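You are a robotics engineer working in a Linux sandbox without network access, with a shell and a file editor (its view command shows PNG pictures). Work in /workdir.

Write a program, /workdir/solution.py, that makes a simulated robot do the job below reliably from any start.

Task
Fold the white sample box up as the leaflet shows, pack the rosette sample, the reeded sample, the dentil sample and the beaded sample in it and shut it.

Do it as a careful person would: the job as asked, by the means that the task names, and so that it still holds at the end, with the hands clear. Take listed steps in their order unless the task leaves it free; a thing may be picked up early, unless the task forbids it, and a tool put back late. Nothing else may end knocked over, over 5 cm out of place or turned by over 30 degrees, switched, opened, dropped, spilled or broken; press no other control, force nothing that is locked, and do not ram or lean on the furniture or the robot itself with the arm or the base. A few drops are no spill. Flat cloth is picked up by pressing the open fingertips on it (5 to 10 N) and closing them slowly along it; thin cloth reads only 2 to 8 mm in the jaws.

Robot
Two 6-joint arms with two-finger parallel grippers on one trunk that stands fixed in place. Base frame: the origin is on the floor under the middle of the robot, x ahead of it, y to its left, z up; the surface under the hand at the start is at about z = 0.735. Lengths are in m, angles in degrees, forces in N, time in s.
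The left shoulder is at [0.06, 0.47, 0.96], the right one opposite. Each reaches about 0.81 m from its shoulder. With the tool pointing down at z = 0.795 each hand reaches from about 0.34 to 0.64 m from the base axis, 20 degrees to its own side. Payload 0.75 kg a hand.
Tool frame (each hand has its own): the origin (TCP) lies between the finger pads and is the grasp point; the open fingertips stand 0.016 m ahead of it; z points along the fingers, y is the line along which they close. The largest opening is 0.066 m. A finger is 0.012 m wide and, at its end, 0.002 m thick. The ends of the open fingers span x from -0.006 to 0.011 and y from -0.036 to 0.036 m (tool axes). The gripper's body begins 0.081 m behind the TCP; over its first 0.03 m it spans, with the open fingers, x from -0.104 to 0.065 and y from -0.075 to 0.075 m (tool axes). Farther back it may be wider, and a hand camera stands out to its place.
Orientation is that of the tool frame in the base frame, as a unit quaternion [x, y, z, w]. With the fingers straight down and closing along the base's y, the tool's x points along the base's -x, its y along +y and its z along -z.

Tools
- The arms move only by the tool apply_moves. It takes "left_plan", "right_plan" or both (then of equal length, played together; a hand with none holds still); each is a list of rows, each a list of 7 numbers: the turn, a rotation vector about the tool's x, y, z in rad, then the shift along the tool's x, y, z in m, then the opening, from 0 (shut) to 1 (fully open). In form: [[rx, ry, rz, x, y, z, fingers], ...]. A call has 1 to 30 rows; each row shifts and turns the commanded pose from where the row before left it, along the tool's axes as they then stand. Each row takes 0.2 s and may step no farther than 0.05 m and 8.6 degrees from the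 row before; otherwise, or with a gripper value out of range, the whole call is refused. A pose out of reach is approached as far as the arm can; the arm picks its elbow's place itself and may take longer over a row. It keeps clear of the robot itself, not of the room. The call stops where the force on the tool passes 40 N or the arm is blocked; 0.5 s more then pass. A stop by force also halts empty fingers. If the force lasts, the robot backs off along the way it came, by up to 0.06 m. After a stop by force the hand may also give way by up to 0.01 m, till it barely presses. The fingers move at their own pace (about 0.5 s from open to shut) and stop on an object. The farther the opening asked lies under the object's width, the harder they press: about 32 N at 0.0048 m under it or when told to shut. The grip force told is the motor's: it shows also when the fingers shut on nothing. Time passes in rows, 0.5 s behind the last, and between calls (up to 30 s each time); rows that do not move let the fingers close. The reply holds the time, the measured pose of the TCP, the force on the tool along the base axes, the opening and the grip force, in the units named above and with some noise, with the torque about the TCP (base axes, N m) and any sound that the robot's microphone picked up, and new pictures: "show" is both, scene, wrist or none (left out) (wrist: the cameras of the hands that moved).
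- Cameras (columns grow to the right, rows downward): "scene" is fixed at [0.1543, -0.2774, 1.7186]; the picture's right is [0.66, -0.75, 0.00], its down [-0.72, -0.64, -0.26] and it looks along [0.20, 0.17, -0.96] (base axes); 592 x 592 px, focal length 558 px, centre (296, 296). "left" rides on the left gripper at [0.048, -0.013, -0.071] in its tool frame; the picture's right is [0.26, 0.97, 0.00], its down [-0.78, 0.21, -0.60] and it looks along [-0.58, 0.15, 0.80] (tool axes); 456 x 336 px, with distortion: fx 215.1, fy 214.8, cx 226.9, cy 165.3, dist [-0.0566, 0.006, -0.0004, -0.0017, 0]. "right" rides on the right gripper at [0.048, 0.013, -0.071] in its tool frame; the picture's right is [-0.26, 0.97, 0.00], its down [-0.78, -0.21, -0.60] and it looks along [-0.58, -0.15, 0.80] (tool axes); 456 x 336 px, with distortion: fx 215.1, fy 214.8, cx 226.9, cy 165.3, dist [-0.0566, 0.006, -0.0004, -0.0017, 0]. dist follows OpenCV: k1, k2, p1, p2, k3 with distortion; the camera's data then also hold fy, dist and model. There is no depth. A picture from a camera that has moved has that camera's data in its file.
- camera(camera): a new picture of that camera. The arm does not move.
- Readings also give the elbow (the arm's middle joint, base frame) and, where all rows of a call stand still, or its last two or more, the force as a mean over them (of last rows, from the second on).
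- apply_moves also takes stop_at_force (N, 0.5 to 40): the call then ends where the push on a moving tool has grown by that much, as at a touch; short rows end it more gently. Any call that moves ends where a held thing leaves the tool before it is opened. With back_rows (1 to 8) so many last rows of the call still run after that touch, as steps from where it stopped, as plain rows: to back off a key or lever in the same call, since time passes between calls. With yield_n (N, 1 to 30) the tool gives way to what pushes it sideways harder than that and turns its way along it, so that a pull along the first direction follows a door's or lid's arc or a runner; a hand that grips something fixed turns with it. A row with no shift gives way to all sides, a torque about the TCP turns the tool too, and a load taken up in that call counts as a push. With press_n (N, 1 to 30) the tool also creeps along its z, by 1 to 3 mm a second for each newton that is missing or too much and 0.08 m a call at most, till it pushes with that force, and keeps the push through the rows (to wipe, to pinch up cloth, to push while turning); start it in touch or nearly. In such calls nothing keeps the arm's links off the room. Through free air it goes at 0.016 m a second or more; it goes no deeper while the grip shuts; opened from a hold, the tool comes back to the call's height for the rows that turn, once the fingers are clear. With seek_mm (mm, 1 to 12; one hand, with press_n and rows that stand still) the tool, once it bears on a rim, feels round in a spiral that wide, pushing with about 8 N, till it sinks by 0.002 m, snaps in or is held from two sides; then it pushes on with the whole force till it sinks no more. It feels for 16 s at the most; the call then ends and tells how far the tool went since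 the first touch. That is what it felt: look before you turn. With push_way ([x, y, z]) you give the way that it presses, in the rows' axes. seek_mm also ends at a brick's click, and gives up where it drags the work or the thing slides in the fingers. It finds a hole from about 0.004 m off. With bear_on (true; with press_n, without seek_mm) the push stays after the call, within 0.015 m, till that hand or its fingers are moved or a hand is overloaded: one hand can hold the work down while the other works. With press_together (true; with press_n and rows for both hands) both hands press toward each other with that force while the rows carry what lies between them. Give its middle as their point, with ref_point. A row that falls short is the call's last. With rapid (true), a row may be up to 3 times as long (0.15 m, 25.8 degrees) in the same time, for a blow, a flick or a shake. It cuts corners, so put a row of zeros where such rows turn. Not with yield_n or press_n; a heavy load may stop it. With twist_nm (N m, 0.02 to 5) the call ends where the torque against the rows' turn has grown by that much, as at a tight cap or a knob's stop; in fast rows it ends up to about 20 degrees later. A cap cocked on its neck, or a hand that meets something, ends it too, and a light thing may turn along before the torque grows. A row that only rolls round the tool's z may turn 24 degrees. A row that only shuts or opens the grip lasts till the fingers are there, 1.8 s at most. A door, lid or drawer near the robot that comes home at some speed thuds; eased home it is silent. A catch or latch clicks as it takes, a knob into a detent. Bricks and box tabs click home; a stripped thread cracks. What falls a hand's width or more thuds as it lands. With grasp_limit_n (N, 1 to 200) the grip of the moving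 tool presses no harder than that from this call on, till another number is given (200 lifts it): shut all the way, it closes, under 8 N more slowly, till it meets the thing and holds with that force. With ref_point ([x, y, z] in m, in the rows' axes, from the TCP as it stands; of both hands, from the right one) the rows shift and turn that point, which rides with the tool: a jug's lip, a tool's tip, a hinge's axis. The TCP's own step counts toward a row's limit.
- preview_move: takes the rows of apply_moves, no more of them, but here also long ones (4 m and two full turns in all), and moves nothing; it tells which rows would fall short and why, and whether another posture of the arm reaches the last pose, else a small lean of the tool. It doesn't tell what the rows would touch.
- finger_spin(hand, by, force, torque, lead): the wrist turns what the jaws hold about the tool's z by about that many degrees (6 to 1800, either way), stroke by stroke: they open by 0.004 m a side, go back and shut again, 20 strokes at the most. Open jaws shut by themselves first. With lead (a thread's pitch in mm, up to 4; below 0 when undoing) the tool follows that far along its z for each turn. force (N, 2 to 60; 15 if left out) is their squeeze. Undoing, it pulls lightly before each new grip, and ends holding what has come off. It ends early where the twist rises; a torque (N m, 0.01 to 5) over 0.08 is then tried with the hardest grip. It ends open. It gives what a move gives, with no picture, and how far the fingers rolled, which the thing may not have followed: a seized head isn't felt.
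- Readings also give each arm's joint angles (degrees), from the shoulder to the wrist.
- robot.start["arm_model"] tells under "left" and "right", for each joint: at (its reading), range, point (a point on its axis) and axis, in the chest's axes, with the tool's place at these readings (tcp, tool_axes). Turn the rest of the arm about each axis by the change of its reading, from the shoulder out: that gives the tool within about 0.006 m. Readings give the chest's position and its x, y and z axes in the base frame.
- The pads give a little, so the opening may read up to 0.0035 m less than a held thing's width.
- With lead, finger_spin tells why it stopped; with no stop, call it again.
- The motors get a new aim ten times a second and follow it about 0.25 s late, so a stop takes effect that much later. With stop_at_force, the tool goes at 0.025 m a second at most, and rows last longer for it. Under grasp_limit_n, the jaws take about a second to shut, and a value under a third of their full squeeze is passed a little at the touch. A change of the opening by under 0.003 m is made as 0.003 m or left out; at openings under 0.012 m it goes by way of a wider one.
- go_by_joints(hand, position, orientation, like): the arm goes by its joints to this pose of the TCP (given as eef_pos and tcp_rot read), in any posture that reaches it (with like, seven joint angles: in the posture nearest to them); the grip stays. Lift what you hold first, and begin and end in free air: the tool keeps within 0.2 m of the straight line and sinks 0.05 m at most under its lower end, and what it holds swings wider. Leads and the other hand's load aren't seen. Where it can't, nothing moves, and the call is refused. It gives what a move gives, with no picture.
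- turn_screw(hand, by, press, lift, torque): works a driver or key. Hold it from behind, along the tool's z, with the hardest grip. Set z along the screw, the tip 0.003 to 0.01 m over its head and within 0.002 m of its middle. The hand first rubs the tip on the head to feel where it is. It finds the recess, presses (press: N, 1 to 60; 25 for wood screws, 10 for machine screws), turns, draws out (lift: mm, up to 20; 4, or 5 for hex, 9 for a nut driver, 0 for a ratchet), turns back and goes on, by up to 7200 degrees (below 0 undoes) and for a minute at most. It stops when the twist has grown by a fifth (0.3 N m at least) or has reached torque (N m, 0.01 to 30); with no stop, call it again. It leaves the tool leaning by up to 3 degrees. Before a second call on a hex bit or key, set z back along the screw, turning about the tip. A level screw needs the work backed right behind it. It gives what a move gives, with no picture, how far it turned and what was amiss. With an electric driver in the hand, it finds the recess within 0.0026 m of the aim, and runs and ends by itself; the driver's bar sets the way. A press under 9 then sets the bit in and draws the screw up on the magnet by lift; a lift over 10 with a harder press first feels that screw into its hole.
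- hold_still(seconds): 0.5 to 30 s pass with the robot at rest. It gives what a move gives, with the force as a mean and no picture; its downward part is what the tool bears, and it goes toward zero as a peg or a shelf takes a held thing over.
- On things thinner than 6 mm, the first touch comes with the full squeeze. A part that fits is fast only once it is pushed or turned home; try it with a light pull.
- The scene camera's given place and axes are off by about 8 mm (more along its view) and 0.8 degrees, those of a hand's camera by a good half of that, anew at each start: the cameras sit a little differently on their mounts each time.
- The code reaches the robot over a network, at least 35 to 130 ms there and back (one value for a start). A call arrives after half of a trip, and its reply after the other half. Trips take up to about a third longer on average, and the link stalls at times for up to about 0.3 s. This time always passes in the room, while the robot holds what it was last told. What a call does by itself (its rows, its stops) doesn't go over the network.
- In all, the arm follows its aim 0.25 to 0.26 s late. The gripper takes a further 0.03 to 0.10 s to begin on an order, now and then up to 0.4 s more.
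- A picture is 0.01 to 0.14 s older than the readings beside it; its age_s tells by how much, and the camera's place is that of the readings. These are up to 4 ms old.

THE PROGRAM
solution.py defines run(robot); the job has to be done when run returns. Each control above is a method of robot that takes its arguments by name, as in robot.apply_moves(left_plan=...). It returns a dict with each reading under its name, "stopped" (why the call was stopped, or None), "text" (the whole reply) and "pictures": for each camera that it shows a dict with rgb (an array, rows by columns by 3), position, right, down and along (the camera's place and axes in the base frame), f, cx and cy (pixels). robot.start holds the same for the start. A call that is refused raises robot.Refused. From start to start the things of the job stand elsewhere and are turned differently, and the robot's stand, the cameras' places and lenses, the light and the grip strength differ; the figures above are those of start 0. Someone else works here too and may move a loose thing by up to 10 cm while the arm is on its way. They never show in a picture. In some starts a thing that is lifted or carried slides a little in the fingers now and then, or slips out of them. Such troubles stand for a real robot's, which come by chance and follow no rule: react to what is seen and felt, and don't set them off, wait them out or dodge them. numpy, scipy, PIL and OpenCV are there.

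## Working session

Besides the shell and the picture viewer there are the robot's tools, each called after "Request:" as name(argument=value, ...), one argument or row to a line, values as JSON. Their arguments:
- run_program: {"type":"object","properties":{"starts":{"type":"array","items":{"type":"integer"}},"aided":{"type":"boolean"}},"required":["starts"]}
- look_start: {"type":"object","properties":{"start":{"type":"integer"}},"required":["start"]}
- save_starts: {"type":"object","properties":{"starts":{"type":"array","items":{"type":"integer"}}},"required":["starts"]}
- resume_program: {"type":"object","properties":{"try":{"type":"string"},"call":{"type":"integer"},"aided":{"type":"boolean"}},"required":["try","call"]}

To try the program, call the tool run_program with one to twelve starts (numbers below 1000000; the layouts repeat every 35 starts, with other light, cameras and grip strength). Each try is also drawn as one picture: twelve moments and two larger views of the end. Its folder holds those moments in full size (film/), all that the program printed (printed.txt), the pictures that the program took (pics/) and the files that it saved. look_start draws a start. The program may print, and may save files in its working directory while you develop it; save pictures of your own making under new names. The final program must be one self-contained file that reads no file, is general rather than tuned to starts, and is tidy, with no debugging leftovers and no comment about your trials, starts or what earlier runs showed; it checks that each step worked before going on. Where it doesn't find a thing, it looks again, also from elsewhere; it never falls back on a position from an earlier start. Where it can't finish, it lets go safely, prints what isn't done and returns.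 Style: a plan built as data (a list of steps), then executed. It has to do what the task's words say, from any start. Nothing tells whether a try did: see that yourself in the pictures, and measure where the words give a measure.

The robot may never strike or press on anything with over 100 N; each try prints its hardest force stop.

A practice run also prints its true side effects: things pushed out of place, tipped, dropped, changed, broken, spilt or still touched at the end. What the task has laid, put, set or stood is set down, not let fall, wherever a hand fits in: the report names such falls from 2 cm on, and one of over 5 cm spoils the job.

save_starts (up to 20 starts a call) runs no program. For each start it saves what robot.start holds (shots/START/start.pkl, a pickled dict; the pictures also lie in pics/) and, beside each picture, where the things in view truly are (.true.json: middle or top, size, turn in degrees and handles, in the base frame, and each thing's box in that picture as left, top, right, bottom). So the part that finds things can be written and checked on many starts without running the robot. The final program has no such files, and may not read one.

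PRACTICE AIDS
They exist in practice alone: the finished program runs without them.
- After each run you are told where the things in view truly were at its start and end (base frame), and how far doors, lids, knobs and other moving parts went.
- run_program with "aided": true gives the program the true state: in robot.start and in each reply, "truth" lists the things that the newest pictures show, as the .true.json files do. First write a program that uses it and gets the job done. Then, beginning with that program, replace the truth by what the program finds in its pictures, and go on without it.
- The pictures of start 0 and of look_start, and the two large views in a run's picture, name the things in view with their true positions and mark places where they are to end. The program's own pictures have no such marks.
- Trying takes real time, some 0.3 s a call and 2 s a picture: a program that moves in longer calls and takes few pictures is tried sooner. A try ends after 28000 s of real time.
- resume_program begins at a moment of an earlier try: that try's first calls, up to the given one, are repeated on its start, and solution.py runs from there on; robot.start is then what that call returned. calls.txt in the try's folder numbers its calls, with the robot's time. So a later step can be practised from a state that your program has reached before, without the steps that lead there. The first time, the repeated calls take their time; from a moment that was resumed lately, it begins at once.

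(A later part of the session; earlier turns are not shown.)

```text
truly, parts that move: white sample box inner wall turns from 90 (shut) to 0 (open) degrees: 0 at the start, 0 to 130.3 on the way, 93.8 at the end; white sample box wall top turns from 90 (shut) to 0 (open) degrees: -0 at the start, -0.5 to 87.7 on the way, 85.3 at the end; white sample box front wall turns from 90 (shut) to 0 (open) degrees: -0 at the start, -0.5 to 90.6 on the way, 89.4 at the end; white sample box left front ear turns from 90 (shut) to 0 (open) degrees: -0 at the start, -25.6 to 145.7 on the way, 89.6 at the end; white sample box right front ear turns from 90 (shut) to 0 (open) degrees: -0 at the start, -28.6 to 145.9 on the way, 89.6 at the end; white sample box left side turns from 90 (shut) to 0 (open) degrees: 0 at the start, 0 to 145.5 on the way, 89.2 at the end; white sample box right side turns from 90 (shut) to 0 (open) degrees: 0 at the start, 0 to 147.1 on the way, 89.2 at the end; white sample box back wall turns from 90 (shut) to 0 (open) degrees: -0 at the start, -1.6 to 90.6 on the way, 87.3 at the end
fold up the right side: stopped in row 4 (right hand): the force on the tool passed its limit at 58 N (the readings are from after the stop); the commanded pose is now the measured one
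The box is folded, packed and shut.

start 194: the program ran to its end; ended at 1670 s after 807 calls; force stops 0; side effects: none; picture: runs/061_start194/film.png
truly, at the start (base frame, m): white sample box middle [0.472, 0.16, 0.736], turned -28.0 degrees; rosette sample middle [0.402, -0.208, 0.748], turned -114.0 degrees; white sample box inside top [0.473, 0.162, 0.738], turned -28.0 degrees; reeded sample middle [0.365, -0.29, 0.748], turned -110.0 degrees; dentil sample middle [0.478, -0.243, 0.748], turned -119.0 degrees; beaded sample middle [0.441, -0.325, 0.748], turned -111.0 degrees; white sample box front wall middle [0.428, 0.076, 0.736], turned to -0.0 degrees (shut 90.0, open 0.0); white sample box wall top middle [0.416, 0.052, 0.736], turned to -0.0 degrees (shut 90.0, open 0.0); white sample box inner wall middle [0.403, 0.029, 0.736], turned to 0.0 degrees (shut 90.0, open 0.0); white sample box left front ear middle [0.325, 0.127, 0.736], turned to -0.0 degrees (shut 90.0, open 0.0); white sample box left side middle [0.37, 0.214, 0.736], turned to 0.0 degrees (shut 90.0, open 0.0); sample tray middle [0.421, -0.267, 0.741], turned -114.0 degrees; white sample box right front ear middle [0.529, 0.021, 0.736], turned to -0.0 degrees (shut 90.0, open 0.0); white sample box right side middle [0.574, 0.107, 0.736], turned to 0.0 degrees (shut 90.0, open 0.0); white sample box back wall middle [0.516, 0.245, 0.736], turned to -0.0 degrees (shut 90.0, open 0.0); white sample box left back ear middle [0.414, 0.298, 0.736], turned to 0.0 degrees (shut 90.0, open 0.0)
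truly, at the end (base frame, m): white sample box middle [0.347, -0.035, 0.736], turned -2.0 degrees; rosette sample middle [0.304, 0.002, 0.747], turned -71.0 degrees; white sample box inside top [0.347, -0.033, 0.738], turned -2.0 degrees; reeded sample middle [0.397, -0.006, 0.747], turned -92.0 degrees; dentil sample middle [0.302, -0.058, 0.747], turned -92.0 degrees; beaded sample middle [0.353, -0.06, 0.747], turned -92.0 degrees; sample tray middle [0.424, -0.271, 0.741], turned -115.0 degrees; white sample box wall top middle [0.345, -0.103, 0.784], turned to 86.5 degrees (shut 90.0, open 0.0); white sample box front wall middle [0.345, -0.107, 0.76], turned to 89.4 degrees (shut 90.0, open 0.0); white sample box inner wall middle [0.345, -0.1, 0.761], turned to 92.7 degrees (shut 90.0, open 0.0); white sample box lid flap middle [0.345, -0.095, 0.764], turned to 86.9 degrees (shut 90.0, open 0.0); white sample box left front ear middle [0.282, -0.101, 0.76], turned to 89.6 degrees (shut 90.0, open 0.0); white sample box lid middle [0.348, -0.028, 0.784], turned to 92.6 degrees (shut 90.0, open 0.0); white sample box back wall middle [0.35, 0.038, 0.76], turned to 87.3 degrees (shut 90.0, open 0.0); white sample box left back ear middle [0.284, 0.036, 0.76], turned to 89.4 degrees (shut 90.0, open 0.0); white sample box left lid wing middle [0.26, -0.028, 0.766], turned to 88.1 degrees (shut 90.0, open 0.0)
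truly, parts that move: white sample box front wall turns from 90 (shut) to 0 (open) degrees: -0 at the start, -0.8 to 90.6 on the way, 89.4 at the end; white sample box wall top turns from 90 (shut) to 0 (open) degrees: -0 at the start, -0.5 to 89.2 on the way, 86.5 at the end; white sample box inner wall turns from 90 (shut) to 0 (open) degrees: 0 at the start, 0 to 127.2 on the way, 92.7 at the end; white sample box left front ear turns from 90 (shut) to 0 (open) degrees: -0 at the start, -26.1 to 145.7 on the way, 89.6 at the end; white sample box left side turns from 90 (shut) to 0 (open) degrees: 0 at the start, 0 to 145.5 on the way, 89.2 at the end; white sample box right front ear turns from 90 (shut) to 0 (open) degrees: -0 at the start, -27.4 to 146 on the way, 89.6 at the end; white sample box right side turns from 90 (shut) to 0 (open) degrees: 0 at the start, 0 to 146.3 on the way, 89.4 at the end; white sample box back wall turns from 90 (shut) to 0 (open) degrees: -0 at the start, -1.4 to 90.6 on the way, 87.3 at the end
The box is folded, packed and shut.

start 195: the program ran to its end; ended at 1753 s after 832 calls; force stops 0; side effects: none; picture: runs/061_start195/film.png
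truly, at the start (base frame, m): white sample box middle [0.365, 0.241, 0.736], turned 144.0 degrees; rosette sample middle [0.395, -0.203, 0.748], turned 13.0 degrees; white sample box inside top [0.364, 0.24, 0.738], turned 144.0 degrees; reeded sample middle [0.483, -0.182, 0.748], turned 17.0 degrees; dentil sample middle [0.376, -0.121, 0.748], turned 8.0 degrees; beaded sample middle [0.464, -0.101, 0.748], turned 16.0 degrees; sample tray middle [0.429, -0.152, 0.741], turned 13.0 degrees; white sample box left lid wing middle [0.34, 0.027, 0.736], turned to 0.0 degrees (shut 90.0, open 0.0); white sample box lid flap middle [0.207, 0.022, 0.736], turned to 0.0 degrees (shut 90.0, open 0.0); white sample box back wall middle [0.309, 0.164, 0.736], turned to -0.0 degrees (shut 90.0, open 0.0); white sample box lid middle [0.257, 0.091, 0.736], turned to -0.0 degrees (shut 90.0, open 0.0); white sample box left back ear middle [0.403, 0.097, 0.736], turned to 0.0 degrees (shut 90.0, open 0.0); white sample box left side middle [0.459, 0.174, 0.736], turned to 0.0 degrees (shut 90.0, open 0.0); white sample box right back ear middle [0.217, 0.232, 0.736], turned to 0.0 degrees (shut 90.0, open 0.0); white sample box right lid wing middle [0.17, 0.15, 0.736], turned to 0.0 degrees (shut 90.0, open 0.0); white sample box right side middle [0.272, 0.309, 0.736], turned to 0.0 degrees (shut 90.0, open 0.0)
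truly, at the end (base frame, m): white sample box back wall middle [0.356, 0.151, 0.76], turned to 87.3 degrees (shut 90.0, open 0.0); white sample box lid middle [0.354, 0.086, 0.784], turned to 92.6 degrees (shut 90.0, open 0.0); sample tray middle [0.426, -0.157, 0.741], turned 13.0 degrees; white sample box left lid wing middle [0.267, 0.085, 0.766], turned to 88.6 degrees (shut 90.0, open 0.0); white sample box left side middle [0.262, 0.081, 0.76], turned to 89.2 degrees (shut 90.0, open 0.0); white sample box right side middle [0.446, 0.076, 0.76], turned to 89.2 degrees (shut 90.0, open 0.0); white sample box wall top middle [0.352, 0.01, 0.784], turned to 86.0 degrees (shut 90.0, open 0.0); white sample box inner wall middle [0.353, 0.014, 0.761], turned to 93.7 degrees (shut 90.0, open 0.0); white sample box front wall middle [0.352, 0.007, 0.76], turned to 89.4 degrees (shut 90.0, open 0.0)
truly, parts that move: white sample box left lid wing turns from 90 (shut) to 0 (open) degrees: 0 at the start, 0 to 150 on the way, 88.6 at the end; white sample box lid flap turns from 90 (shut) to 0 (open) degrees: 0 at the start, -23.1 to 100.6 on the way, 86.4 at the end; white sample box back wall turns from 90 (shut) to 0 (open) degrees: -0 at the start, -1.1 to 90.6 on the way, 87.3 at the end; white sample box lid turns from 90 (shut) to 0 (open) degrees: -0 at the start, -1.8 to 92.6 on the way, 92.6 at the end; white sample box left back ear turns from 90 (shut) to 0 (open) degrees: 0 at the start, -27.9 to 146.6 on the way, 89.4 at the end; white sample box left side turns from 90 (shut) to 0 (open) degrees: 0 at the start, 0 to 146.2 on the way, 89.2 at the end; white sample box right back ear turns from 90 (shut) to 0 (open) degrees: 0 at the start, -25.7 to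 145.6 on the way, 89.4 at the end; white sample box right lid wing turns from 90 (shut) to 0 (open) degrees: 0 at the start, 0 to 150.1 on the way, 88.6 at the end
The box is folded, packed and shut.

start 196: the program ran to its end; ended at 1607 s after 769 calls; force stops 0; side effects: none; picture: runs/061_start196/film.png
truly, at the start (base frame, m): white sample box middle [0.319, 0.192, 0.736], turned -100.0 degrees; rosette sample middle [0.353, -0.097, 0.748], turned -58.0 degrees; white sample box inside top [0.321, 0.192, 0.738], turned -100.0 degrees; reeded sample middle [0.401, -0.173, 0.748], turned -54.0 degrees; dentil sample middle [0.424, -0.052, 0.748], turned -63.0 degrees; beaded sample middle [0.472, -0.128, 0.748], turned -55.0 degrees; sample tray middle [0.413, -0.112, 0.741], turned -58.0 degrees; white sample box right side middle [0.299, 0.079, 0.736], turned to 0.0 degrees (shut 90.0, open 0.0); white sample box back wall middle [0.413, 0.176, 0.736], turned to -0.0 degrees (shut 90.0, open 0.0); white sample box right back ear middle [0.392, 0.063, 0.736], turned to 0.0 degrees (shut 90.0, open 0.0); white sample box front wall middle [0.225, 0.209, 0.736], turned to -0.0 degrees (shut 90.0, open 0.0); white sample box right front ear middle [0.203, 0.096, 0.736], turned to -0.0 degrees (shut 90.0, open 0.0); white sample box wall top middle [0.199, 0.214, 0.736], turned to -0.0 degrees (shut 90.0, open 0.0); white sample box left side middle [0.339, 0.306, 0.736], turned to 0.0 degrees (shut 90.0, open 0.0); white sample box inner wall middle [0.173, 0.218, 0.736], turned to 0.0 degrees (shut 90.0, open 0.0); white sample box lid middle [0.501, 0.16, 0.736], turned to 0.0 degrees (shut 90.0, open 0.0)
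truly, at the end (base frame, m): white sample box back wall middle [0.351, 0.195, 0.76], turned to 87.3 degrees (shut 90.0, open 0.0); white sample box lid middle [0.351, 0.129, 0.783], turned to 92.7 degrees (shut 90.0, open 0.0); white sample box left lid wing middle [0.264, 0.126, 0.766], turned to 88.2 degrees (shut 90.0, open 0.0); white sample box left side middle [0.259, 0.122, 0.76], turned to 89.2 degrees (shut 90.0, open 0.0); white sample box right side middle [0.443, 0.122, 0.76], turned to 89.2 degrees (shut 90.0, open 0.0); sample tray middle [0.414, -0.117, 0.741], turned -58.0 degrees; white sample box wall top middle [0.351, 0.053, 0.784], turned to 84.7 degrees (shut 90.0, open 0.0); white sample box inner wall middle [0.351, 0.057, 0.761], turned to 94.4 degrees (shut 90.0, open 0.0); white sample box front wall middle [0.352, 0.05, 0.76], turned to 89.4 degrees (shut 90.0, open 0.0)
truly, parts that move: white sample box right side turns from 90 (shut) to 0 (open) degrees: 0 at the start, 0 to 150.3 on the way, 89.2 at the end; white sample box back wall turns from 90 (shut) to 0 (open) degrees: -0 at the start, -0.8 to 90.5 on the way, 87.3 at the end; white sample box right back ear turns from 90 (shut) to 0 (open) degrees: 0 at the start, -43.5 to 144.4 on the way, 89.4 at the end; white sample box front wall turns from 90 (shut) to 0 (open) degrees: -0 at the start, -1.7 to 90.7 on the way, 89.4 at the end; white sample box right front ear turns from 90 (shut) to 0 (open) degrees: -0 at the start, -43.5 to 144.8 on the way, 89.6 at the end; white sample box wall top turns from 90 (shut) to 0 (open) degrees: -0 at the start, -0.6 to 87.2 on the way, 84.7 at the end; white sample box left side turns from 90 (shut) to 0 (open) degrees: 0 at the start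, 0 to 145.7 on the way, 89.2 at the end; white sample box inner wall turns from 90 (shut) to 0 (open) degrees: 0 at the start, 0 to 128.1 on the way, 94.4 at the end
The box is folded, packed and shut.

start 197: the program ran to its end; ended at 1583 s after 754 calls; force stops 0; side effects: none; picture: runs/061_start197/film.png
truly, at the start (base frame, m): white sample box middle [0.294, 0.191, 0.736], turned -96.0 degrees; rosette sample middle [0.34, -0.202, 0.748], turned -3.0 degrees; white sample box inside top [0.296, 0.191, 0.738], turned -96.0 degrees; reeded sample middle [0.43, -0.207, 0.748], turned 1.0 degrees; dentil sample middle [0.344, -0.118, 0.748], turned -8.0 degrees; beaded sample middle [0.434, -0.123, 0.748], turned 0.0 degrees; sample tray middle [0.387, -0.163, 0.741], turned -3.0 degrees; white sample box back wall middle [0.389, 0.181, 0.736], turned to -0.0 degrees (shut 90.0, open 0.0); white sample box lid middle [0.478, 0.172, 0.736], turned to 0.0 degrees (shut 90.0, open 0.0); white sample box right back ear middle [0.376, 0.067, 0.736], turned to 0.0 degrees (shut 90.0, open 0.0); white sample box left back ear middle [0.4, 0.295, 0.736], turned to 0.0 degrees (shut 90.0, open 0.0); white sample box right side middle [0.282, 0.077, 0.736], turned to 0.0 degrees (shut 90.0, open 0.0); white sample box right lid wing middle [0.47, 0.067, 0.736], turned to 0.0 degrees (shut 90.0, open 0.0); white sample box left side middle [0.306, 0.306, 0.736], turned to 0.0 degrees (shut 90.0, open 0.0); white sample box left lid wing middle [0.492, 0.275, 0.736], turned to 0.0 degrees (shut 90.0, open 0.0); white sample box front wall middle [0.199, 0.201, 0.736], turned to -0.0 degrees (shut 90.0, open 0.0)
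truly, at the end (base frame, m): white sample box back wall middle [0.348, 0.141, 0.76], turned to 87.3 degrees (shut 90.0, open 0.0); sample tray middle [0.392, -0.169, 0.741], turned -4.0 degrees; white sample box lid middle [0.348, 0.076, 0.783], turned to 92.9 degrees (shut 90.0, open 0.0); white sample box left lid wing middle [0.26, 0.073, 0.765], turned to 88.0 degrees (shut 90.0, open 0.0); white sample box left side middle [0.256, 0.069, 0.76], turned to 89.2 degrees (shut 90.0, open 0.0); white sample box right side middle [0.439, 0.069, 0.76], turned to 89.2 degrees (shut 90.0, open 0.0); white sample box wall top middle [0.348, 0.0, 0.784], turned to 88.8 degrees (shut 90.0, open 0.0); white sample box lid flap middle [0.348, 0.008, 0.764], turned to 86.6 degrees (shut 90.0, open 0.0); white sample box inner wall middle [0.348, 0.004, 0.761], turned to 90.3 degrees (shut 90.0, open 0.0); white sample box front wall middle [0.348, -0.003, 0.76], turned to 89.4 degrees (shut 90.0, open 0.0)
truly, parts that move: white sample box back wall turns from 90 (shut) to 0 (open) degrees: -0 at the start, -1.3 to 90.5 on the way, 87.3 at the end; white sample box lid turns from 90 (shut) to 0 (open) degrees: 0 at the start, -4.9 to 92.9 on the way, 92.9 at the end; white sample box right back ear turns from 90 (shut) to 0 (open) degrees: 0 at the start, -30.9 to 146.2 on the way, 89.4 at the end; white sample box left back ear turns from 90 (shut) to 0 (open) degrees: 0 at the start, -27.3 to 147 on the way, 89.4 at the end; white sample box right side turns from 90 (shut) to 0 (open) degrees: 0 at the start, 0 to 147.4 on the way, 89.2 at the end; white sample box right lid wing turns from 90 (shut) to 0 (open) degrees: 0 at the start, 0 to 150.6 on the way, 88.7 at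 the end; white sample box left side turns from 90 (shut) to 0 (open) degrees: 0 at the start, 0 to 146.1 on the way, 89.2 at the end; white sample box left lid wing turns from 90 (shut) to 0 (open) degrees: 0 at the start, -0.3 to 148.9 on the way, 88 at the end
The box is folded, packed and shut.

start 198: the program ran to its end; ended at 1684 s after 786 calls; force stops 0; side effects: none; picture: runs/061_start198/film.png
truly, at the start (base frame, m): white sample box middle [0.369, 0.241, 0.736], turned -46.0 degrees; rosette sample middle [0.409, -0.187, 0.748], turned 103.0 degrees; white sample box inside top [0.37, 0.242, 0.738], turned -46.0 degrees; reeded sample middle [0.389, -0.099, 0.748], turned 107.0 degrees; dentil sample middle [0.328, -0.206, 0.748], turned 98.0 degrees; beaded sample middle [0.307, -0.119, 0.748], turned 106.0 degrees; sample tray middle [0.358, -0.153, 0.741], turned 103.0 degrees; white sample box front wall middle [0.301, 0.174, 0.736], turned to -0.0 degrees (shut 90.0, open 0.0); white sample box wall top middle [0.281, 0.155, 0.736], turned to -0.0 degrees (shut 90.0, open 0.0); white sample box right side middle [0.449, 0.158, 0.736], turned to 0.0 degrees (shut 90.0, open 0.0); white sample box right front ear middle [0.379, 0.09, 0.736], turned to -0.0 degrees (shut 90.0, open 0.0); white sample box inner wall middle [0.263, 0.137, 0.736], turned to 0.0 degrees (shut 90.0, open 0.0); white sample box back wall middle [0.437, 0.307, 0.736], turned to -0.0 degrees (shut 90.0, open 0.0); white sample box left side middle [0.289, 0.323, 0.736], turned to 0.0 degrees (shut 90.0, open 0.0); white sample box left front ear middle [0.219, 0.255, 0.736], turned to -0.0 degrees (shut 90.0, open 0.0); white sample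 box right back ear middle [0.517, 0.224, 0.736], turned to 0.0 degrees (shut 90.0, open 0.0)
truly, at the end (base frame, m): white sample box back wall middle [0.361, 0.148, 0.76], turned to 87.3 degrees (shut 90.0, open 0.0); sample tray middle [0.366, -0.158, 0.741], turned 103.0 degrees; white sample box lid middle [0.36, 0.082, 0.782], turned to 93.6 degrees (shut 90.0, open 0.0); white sample box left lid wing middle [0.272, 0.081, 0.765], turned to 88.6 degrees (shut 90.0, open 0.0); white sample box left side middle [0.268, 0.076, 0.76], turned to 89.4 degrees (shut 90.0, open 0.0); white sample box right side middle [0.452, 0.073, 0.76], turned to 89.4 degrees (shut 90.0, open 0.0); white sample box wall top middle [0.359, 0.006, 0.783], turned to 91.3 degrees (shut 90.0, open 0.0); white sample box lid flap middle [0.359, 0.015, 0.762], turned to 86.0 degrees (shut 90.0, open 0.0); white sample box inner wall middle [0.359, 0.01, 0.76], turned to 87.8 degrees (shut 90.0, open 0.0); white sample box front wall middle [0.359, 0.003, 0.76], turned to 89.4 degrees (shut 90.0, open 0.0)
truly, parts that move: white sample box front wall turns from 90 (shut) to 0 (open) degrees: -0 at the start, -0.6 to 90.5 on the way, 89.4 at the end; white sample box wall top turns from 90 (shut) to 0 (open) degrees: -0 at the start, -0.5 to 97.6 on the way, 91.3 at the end; white sample box right side turns from 90 (shut) to 0 (open) degrees: 0 at the start, 0 to 148 on the way, 89.4 at the end; white sample box right front ear turns from 90 (shut) to 0 (open) degrees: -0 at the start, -32.9 to 148.6 on the way, 89.6 at the end; white sample box inner wall turns from 90 (shut) to 0 (open) degrees: 0 at the start, 0 to 108.9 on the way, 87.8 at the end; white sample box back wall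 turns from 90 (shut) to 0 (open) degrees: -0 at the start, -1.9 to 90.5 on the way, 87.3 at the end; white sample box left side turns from 90 (shut) to 0 (open) degrees: 0 at the start, 0 to 145.6 on the way, 89.4 at the end; white sample box left front ear turns from 90 (shut) to 0 (open) degrees: -0 at the start, -26.4 to 145.8 on the way, 89.6 at the end
The box is folded, packed and shut.

start 199: the program ran to its end; ended at 1690 s after 811 calls; force stops 0; side effects: none; picture: runs/061_start199/film.png
truly, at the start (base frame, m): white sample box middle [0.372, 0.086, 0.736], turned -26.0 degrees; rosette sample middle [0.297, -0.297, 0.748], turned -24.0 degrees; white sample box inside top [0.373, 0.088, 0.738], turned -26.0 degrees; reeded sample middle [0.379, -0.334, 0.748], turned -20.0 degrees; dentil sample middle [0.331, -0.22, 0.748], turned -29.0 degrees; beaded sample middle [0.413, -0.257, 0.748], turned -21.0 degrees; white sample box front wall middle [0.331, 0.0, 0.736], turned to -0.0 degrees (shut 90.0, open 0.0); white sample box wall top middle [0.319, -0.024, 0.736], turned to -0.0 degrees (shut 90.0, open 0.0); white sample box inner wall middle [0.307, -0.047, 0.736], turned to 0.0 degrees (shut 90.0, open 0.0); white sample box right side middle [0.476, 0.036, 0.736], turned to 0.0 degrees (shut 90.0, open 0.0); white sample box left side middle [0.269, 0.137, 0.736], turned to 0.0 degrees (shut 90.0, open 0.0); white sample box right front ear middle [0.433, -0.052, 0.736], turned to -0.0 degrees (shut 90.0, open 0.0); white sample box left front ear middle [0.226, 0.049, 0.736], turned to -0.0 degrees (shut 90.0, open 0.0); white sample box back wall middle [0.414, 0.172, 0.736], turned to -0.0 degrees (shut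 90.0, open 0.0); white sample box right back ear middle [0.517, 0.121, 0.736], turned to 0.0 degrees (shut 90.0, open 0.0); white sample box left back ear middle [0.311, 0.222, 0.736], turned to 0.0 degrees (shut 90.0, open 0.0)
truly, at the end (base frame, m): white sample box middle [0.356, -0.045, 0.736], turned 0.0 degrees; rosette sample middle [0.311, -0.01, 0.747], turned 20.0 degrees; white sample box inside top [0.356, -0.044, 0.738], turned 0.0 degrees; reeded sample middle [0.404, -0.011, 0.747], turned 89.0 degrees; dentil sample middle [0.31, -0.066, 0.747], turned 90.0 degrees; beaded sample middle [0.362, -0.067, 0.747], turned 90.0 degrees; sample tray middle [0.358, -0.281, 0.741], turned -25.0 degrees; white sample box wall top middle [0.356, -0.114, 0.784], turned to 83.7 degrees (shut 90.0, open 0.0); white sample box front wall middle [0.356, -0.117, 0.76], turned to 89.4 degrees (shut 90.0, open 0.0); white sample box inner wall middle [0.356, -0.11, 0.761], turned to 95.4 degrees (shut 90.0, open 0.0); white sample box lid flap middle [0.356, -0.106, 0.764], turned to 86.8 degrees (shut 90.0, open 0.0); white sample box left front ear middle [0.293, -0.113, 0.76], turned to 89.6 degrees (shut 90.0, open 0.0); white sample box lid middle [0.356, -0.038, 0.784], turned to 92.7 degrees (shut 90.0, open 0.0); white sample box left lid wing middle [0.269, -0.041, 0.766], turned to 88.3 degrees (shut 90.0, open 0.0); white sample box left side middle [0.264, -0.045, 0.76], turned to 89.2 degrees (shut 90.0, open 0.0); white sample box back wall middle [0.357, 0.027, 0.76], turned to 87.3 degrees (shut 90.0, open 0.0)
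truly, parts that move: white sample box front wall turns from 90 (shut) to 0 (open) degrees: -0 at the start, -0.3 to 90.6 on the way, 89.4 at the end; white sample box wall top turns from 90 (shut) to 0 (open) degrees: -0 at the start, -0.5 to 86.4 on the way, 83.7 at the end; white sample box inner wall turns from 90 (shut) to 0 (open) degrees: 0 at the start, 0 to 130.4 on the way, 95.4 at the end; white sample box right side turns from 90 (shut) to 0 (open) degrees: 0 at the start, 0 to 146.8 on the way, 89.2 at the end; white sample box left side turns from 90 (shut) to 0 (open) degrees: 0 at the start, 0 to 148.5 on the way, 89.2 at the end; white sample box right front ear turns from 90 (shut) to 0 (open) degrees: -0 at the start, -27.9 to 147 on the way, 89.6 at the end; white sample box left front ear turns from 90 (shut) to 0 (open) degrees: -0 at the start, -36.1 to 146.8 on the way, 89.6 at the end; white sample box back wall turns from 90 (shut) to 0 (open) degrees: -0 at the start, -1.2 to 90.5 on the way, 87.3 at the end
The box is folded, packed and shut.

start 200: the program ran to its end; ended at 1752 s after 872 calls; force stops 1, the hardest at 40 N; side effects: none; picture: runs/061_start200/film.png
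truly, at the start (base frame, m): white sample box middle [0.368, 0.043, 0.736], turned -11.0 degrees; rosette sample middle [0.357, -0.321, 0.748], turned 11.0 degrees; white sample box inside top [0.368, 0.045, 0.738], turned -11.0 degrees; reeded sample middle [0.446, -0.304, 0.748], turned 15.0 degrees; dentil sample middle [0.342, -0.238, 0.748], turned 6.0 degrees; beaded sample middle [0.43, -0.221, 0.748], turned 14.0 degrees; white sample box back wall middle [0.386, 0.137, 0.736], turned to -0.0 degrees (shut 90.0, open 0.0); white sample box left side middle [0.255, 0.065, 0.736], turned to 0.0 degrees (shut 90.0, open 0.0); white sample box front wall middle [0.35, -0.05, 0.736], turned to -0.0 degrees (shut 90.0, open 0.0); white sample box left back ear middle [0.273, 0.158, 0.736], turned to 0.0 degrees (shut 90.0, open 0.0); white sample box wall top middle [0.345, -0.076, 0.736], turned to -0.0 degrees (shut 90.0, open 0.0); white sample box right side middle [0.481, 0.021, 0.736], turned to 0.0 degrees (shut 90.0, open 0.0); white sample box left front ear middle [0.236, -0.03, 0.736], turned to -0.0 degrees (shut 90.0, open 0.0); white sample box right back ear middle [0.499, 0.114, 0.736], turned to 0.0 degrees (shut 90.0, open 0.0); white sample box inner wall middle [0.339, -0.102, 0.736], turned to 0.0 degrees (shut 90.0, open 0.0); white sample box right front ear middle [0.462, -0.074, 0.736], turned to -0.0 degrees (shut 90.0, open 0.0)
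truly, at the end (base frame, m): white sample box middle [0.35, -0.038, 0.736], turned -1.0 degrees; rosette sample middle [0.303, -0.004, 0.747], turned 56.0 degrees; white sample box inside top [0.35, -0.036, 0.738], turned -1.0 degrees; reeded sample middle [0.398, -0.007, 0.747], turned 89.0 degrees; dentil sample middle [0.304, -0.06, 0.747], turned 90.0 degrees; beaded sample middle [0.356, -0.062, 0.747], turned 89.0 degrees; sample tray middle [0.396, -0.276, 0.741], turned 11.0 degrees; white sample box wall top middle [0.349, -0.107, 0.784], turned to 89.3 degrees (shut 90.0, open 0.0); white sample box front wall middle [0.349, -0.11, 0.76], turned to 89.4 degrees (shut 90.0, open 0.0); white sample box inner wall middle [0.349, -0.103, 0.76], turned to 90.7 degrees (shut 90.0, open 0.0); white sample box lid flap middle [0.349, -0.098, 0.764], turned to 86.0 degrees (shut 90.0, open 0.0); white sample box left front ear middle [0.287, -0.106, 0.76], turned to 89.6 degrees (shut 90.0, open 0.0); white sample box lid middle [0.35, -0.031, 0.783], turned to 92.7 degrees (shut 90.0, open 0.0); white sample box back wall middle [0.351, 0.035, 0.76], turned to 87.3 degrees (shut 90.0, open 0.0); white sample box left lid wing middle [0.262, -0.033, 0.766], turned to 88.0 degrees (shut 90.0, open 0.0); white sample box left side middle [0.258, -0.037, 0.76], turned to 89.2 degrees (shut 90.0, open 0.0)
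truly, parts that move: white sample box back wall turns from 90 (shut) to 0 (open) degrees: -0 at the start, -0.6 to 90.6 on the way, 87.3 at the end; white sample box left side turns from 90 (shut) to 0 (open) degrees: 0 at the start, 0 to 144.4 on the way, 89.2 at the end; white sample box front wall turns from 90 (shut) to 0 (open) degrees: -0 at the start, -0.8 to 91.3 on the way, 89.4 at the end; white sample box left back ear turns from 90 (shut) to 0 (open) degrees: 0 at the start, -22.8 to 146.5 on the way, 89.4 at the end; white sample box wall top turns from 90 (shut) to 0 (open) degrees: -0 at the start, -0.5 to 96.3 on the way, 89.3 at the end; white sample box right side turns from 90 (shut) to 0 (open) degrees: 0 at the start, 0 to 146.4 on the way, 89.2 at the end; white sample box left front ear turns from 90 (shut) to 0 (open) degrees: -0 at the start, -22.8 to 147.3 on the way, 89.6 at the end; white sample box right back ear turns from 90 (shut) to 0 (open) degrees: 0 at the start, -27.9 to 149.6 on the way, 89.4 at the end
roll the front wall over: stopped in row 2 (right hand): the force on the tool passed its limit at 40 N (the readings are from after the stop); the commanded pose is now the measured one
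The box is folded, packed and shut.

start 201: the program ran to its end; ended at 1642 s after 784 calls; force stops 2, the hardest at 45 N; side effects: none; picture: runs/061_start201/film.png
truly, at the start (base frame, m): white sample box middle [0.322, 0.071, 0.736], turned -53.0 degrees; rosette sample middle [0.362, -0.261, 0.748], turned -55.0 degrees; white sample box inside top [0.323, 0.072, 0.738], turned -53.0 degrees; reeded sample middle [0.414, -0.335, 0.748], turned -51.0 degrees; dentil sample middle [0.431, -0.213, 0.748], turned -60.0 degrees; beaded sample middle [0.482, -0.287, 0.748], turned -52.0 degrees; sample tray middle [0.422, -0.274, 0.741], turned -55.0 degrees; white sample box front wall middle [0.246, 0.014, 0.736], turned to -0.0 degrees (shut 90.0, open 0.0); white sample box wall top middle [0.224, -0.002, 0.736], turned to -0.0 degrees (shut 90.0, open 0.0); white sample box right front ear middle [0.313, -0.079, 0.736], turned to -0.0 degrees (shut 90.0, open 0.0); white sample box inner wall middle [0.203, -0.018, 0.736], turned to 0.0 degrees (shut 90.0, open 0.0); white sample box right side middle [0.391, -0.021, 0.736], turned to 0.0 degrees (shut 90.0, open 0.0); white sample box left front ear middle [0.175, 0.105, 0.736], turned to -0.0 degrees (shut 90.0, open 0.0); white sample box left side middle [0.253, 0.163, 0.736], turned to 0.0 degrees (shut 90.0, open 0.0); white sample box back wall middle [0.398, 0.128, 0.736], turned to -0.0 degrees (shut 90.0, open 0.0); white sample box right back ear middle [0.466, 0.036, 0.736], turned to 0.0 degrees (shut 90.0, open 0.0)
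truly, at the end (base frame, m): white sample box middle [0.35, -0.045, 0.736], turned 1.0 degrees; rosette sample middle [0.305, -0.009, 0.747], turned -10.0 degrees; white sample box inside top [0.35, -0.043, 0.738], turned 1.0 degrees; reeded sample middle [0.398, -0.016, 0.747], turned -90.0 degrees; dentil sample middle [0.304, -0.069, 0.747], turned -89.0 degrees; beaded sample middle [0.357, -0.067, 0.747], turned -89.0 degrees; sample tray middle [0.424, -0.279, 0.741], turned -56.0 degrees; white sample box wall top middle [0.351, -0.113, 0.784], turned to 89.4 degrees (shut 90.0, open 0.0); white sample box front wall middle [0.351, -0.117, 0.76], turned to 89.4 degrees (shut 90.0, open 0.0); white sample box inner wall middle [0.351, -0.109, 0.76], turned to 89.8 degrees (shut 90.0, open 0.0); white sample box left front ear middle [0.288, -0.114, 0.76], turned to 89.6 degrees (shut 90.0, open 0.0); white sample box lid flap middle [0.35, -0.105, 0.764], turned to 86.6 degrees (shut 90.0, open 0.0); white sample box lid middle [0.35, -0.038, 0.783], turned to 92.9 degrees (shut 90.0, open 0.0); white sample box left lid wing middle [0.262, -0.041, 0.765], turned to 87.9 degrees (shut 90.0, open 0.0); white sample box left side middle [0.258, -0.046, 0.76], turned to 89.3 degrees (shut 90.0, open 0.0); white sample box back wall middle [0.349, 0.028, 0.76], turned to 87.3 degrees (shut 90.0, open 0.0)
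truly, parts that move: white sample box front wall turns from 90 (shut) to 0 (open) degrees: -0 at the start, -1.3 to 90.6 on the way, 89.4 at the end; white sample box wall top turns from 90 (shut) to 0 (open) degrees: -0 at the start, -0.5 to 96.8 on the way, 89.4 at the end; white sample box right front ear turns from 90 (shut) to 0 (open) degrees: -0 at the start, -27.6 to 145.4 on the way, 89.6 at the end; white sample box inner wall turns from 90 (shut) to 0 (open) degrees: 0 at the start, 0 to 109.9 on the way, 89.8 at the end; white sample box right side turns from 90 (shut) to 0 (open) degrees: 0 at the start, 0 to 146.2 on the way, 89.2 at the end; white sample box left front ear turns from 90 (shut) to 0 (open) degrees: -0 at the start, -27.9 to 145.5 on the way, 89.6 at the end; white sample box left side turns from 90 (shut) to 0 (open) degrees: 0 at the start, 0 to 146.4 on the way, 89.3 at the end; white sample box back wall turns from 90 (shut) to 0 (open) degrees: -0 at the start, -1.4 to 90.6 on the way, 87.3 at the end
draw the tray aside: stopped in row 5 (right hand): the force on the tool passed its limit at 40 N (the readings are from after the stop); the commanded pose is now the measured one
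draw the tray aside: stopped in row 5 (right hand): the force on the tool passed its limit at 45 N (the readings are from after the stop); the commanded pose is now the measured one
The box is folded, packed and shut.

start 202: the program ran to its end; ended at 1573 s after 755 calls; force stops 0; side effects: none; picture: runs/061_start202/film.png
truly, at the start (base frame, m): white sample box middle [0.302, 0.226, 0.736], turned -88.0 degrees; rosette sample middle [0.404, -0.022, 0.748], turned -135.0 degrees; white sample box inside top [0.304, 0.226, 0.738], turned -88.0 degrees; reeded sample middle [0.34, -0.086, 0.748], turned -131.0 degrees; dentil sample middle [0.463, -0.082, 0.748], turned -140.0 degrees; beaded sample middle [0.4, -0.145, 0.748], turned -132.0 degrees; white sample box back wall middle [0.397, 0.23, 0.736], turned to -0.0 degrees (shut 90.0, open 0.0); white sample box lid middle [0.487, 0.234, 0.736], turned to 0.0 degrees (shut 90.0, open 0.0); white sample box left back ear middle [0.392, 0.345, 0.736], turned to 0.0 degrees (shut 90.0, open 0.0); sample tray middle [0.402, -0.084, 0.741], turned -135.0 degrees; white sample box left lid wing middle [0.486, 0.339, 0.736], turned to 0.0 degrees (shut 90.0, open 0.0); white sample box right back ear middle [0.402, 0.115, 0.736], turned to 0.0 degrees (shut 90.0, open 0.0); white sample box right lid wing middle [0.495, 0.129, 0.736], turned to 0.0 degrees (shut 90.0, open 0.0); white sample box left side middle [0.297, 0.341, 0.736], turned to 0.0 degrees (shut 90.0, open 0.0); white sample box lid flap middle [0.573, 0.237, 0.736], turned to 0.0 degrees (shut 90.0, open 0.0); white sample box right side middle [0.307, 0.111, 0.736], turned to 0.0 degrees (shut 90.0, open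 0.0)
truly, at the end (base frame, m): white sample box back wall middle [0.355, 0.218, 0.76], turned to 87.3 degrees (shut 90.0, open 0.0); white sample box lid middle [0.353, 0.152, 0.783], turned to 92.7 degrees (shut 90.0, open 0.0); white sample box left side middle [0.261, 0.148, 0.76], turned to 89.2 degrees (shut 90.0, open 0.0); white sample box right side middle [0.444, 0.143, 0.76], turned to 89.7 degrees (shut 90.0, open 0.0); white sample box wall top middle [0.351, 0.077, 0.784], turned to 84.4 degrees (shut 90.0, open 0.0); white sample box inner wall middle [0.351, 0.081, 0.761], turned to 94.7 degrees (shut 90.0, open 0.0); sample tray middle [0.403, -0.093, 0.741], turned -136.0 degrees
truly, parts that move: white sample box back wall turns from 90 (shut) to 0 (open) degrees: -0 at the start, -0.8 to 90.5 on the way, 87.3 at the end; white sample box lid turns from 90 (shut) to 0 (open) degrees: 0 at the start, -4.1 to 92.8 on the way, 92.7 at the end; white sample box left back ear turns from 90 (shut) to 0 (open) degrees: 0 at the start, -27.7 to 147.1 on the way, 89.4 at the end; white sample box left lid wing turns from 90 (shut) to 0 (open) degrees: 0 at the start, 0 to 148.8 on the way, 88.3 at the end; white sample box right back ear turns from 90 (shut) to 0 (open) degrees: 0 at the start, -23.7 to 145.3 on the way, 89.4 at the end; white sample box right lid wing turns from 90 (shut) to 0 (open) degrees: 0 at the start, 0 to 148.8 on the way, 87.9 at the end; white sample box left side turns from 90 (shut) to 0 (open) degrees: 0 at the start, 0 to 146.2 on the way, 89.2 at the end; white sample box lid flap turns from 90 (shut) to 0 (open) degrees: 0 at the start, -23.1 to 100.5 on the way, 86.8 at the end
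The box is folded, packed and shut.
```

View /workdir/runs/061_start201/film.png

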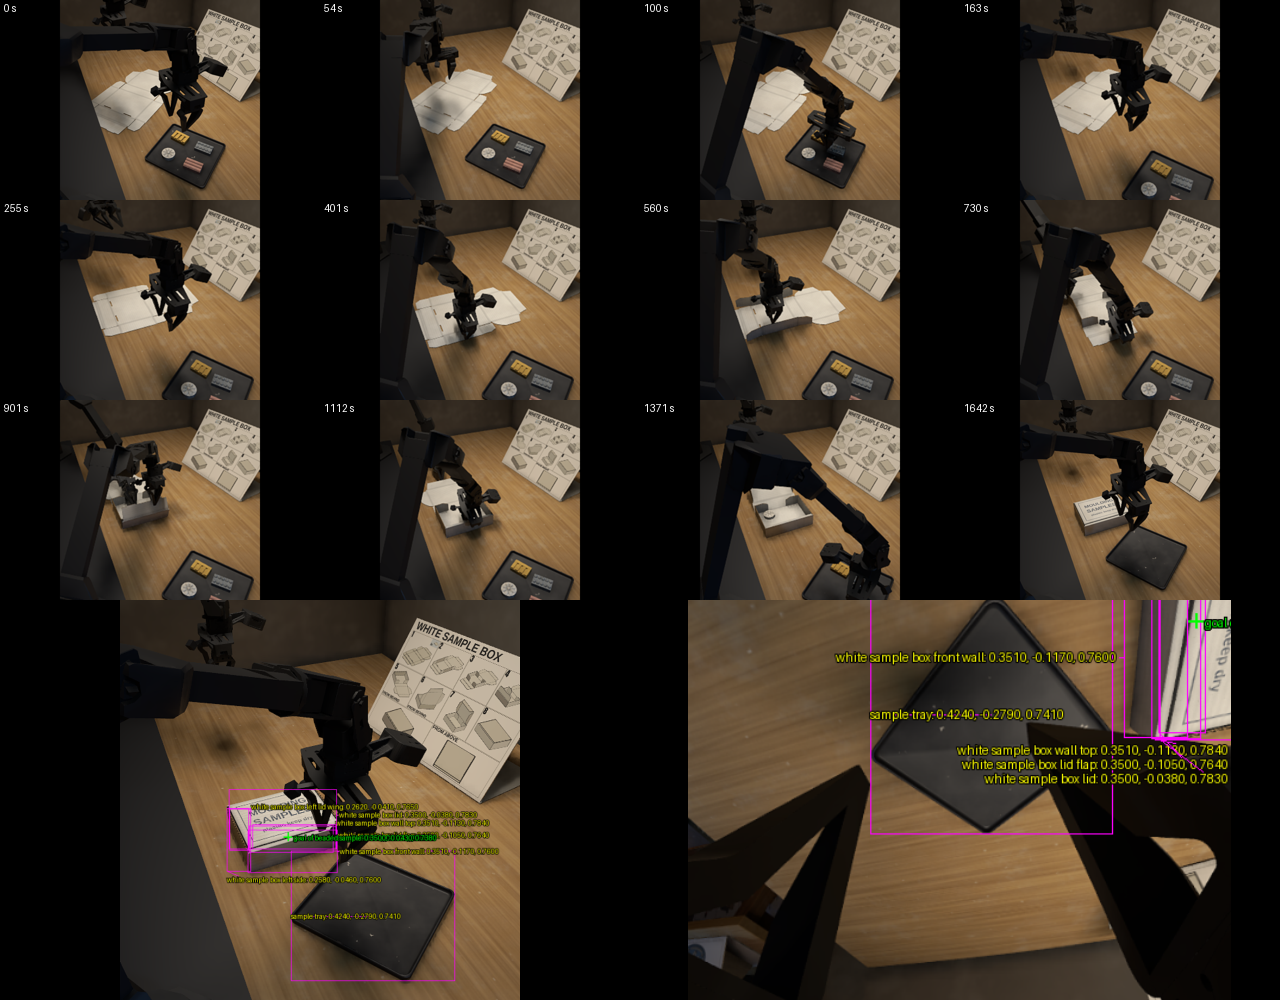

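```bash
cd /workdir; ls runs/061_start201 runs/061_start201/film; for s in 192 193 200 201; do echo "== $s"; grep -n -i -B2 -A2 "stop" runs/061_start$s/calls.txt | cut -c1-260 | head -30; done; sed -n 1,5p runs/061_start201/calls.txt | cut -c1-300
```

```text
runs/061_start201:
calls.txt
film
film.png
pics
printed.txt
solution.py

runs/061_start201/film:
00_0s.png
01_54s.png
02_100s.png
03_163s.png
04_255s.png
05_401s.png
06_560s.png
07_730s.png
08_901s.png
09_1112s.png
10_1371s.png
11_1642s.png
== 192
== 193
== 200
== 201
1 2.4 s go_by_joints
2 3.4 s go_by_joints
3 3.5 s camera
4 8.0 s apply_moves
5 9.1 s hold_still
```

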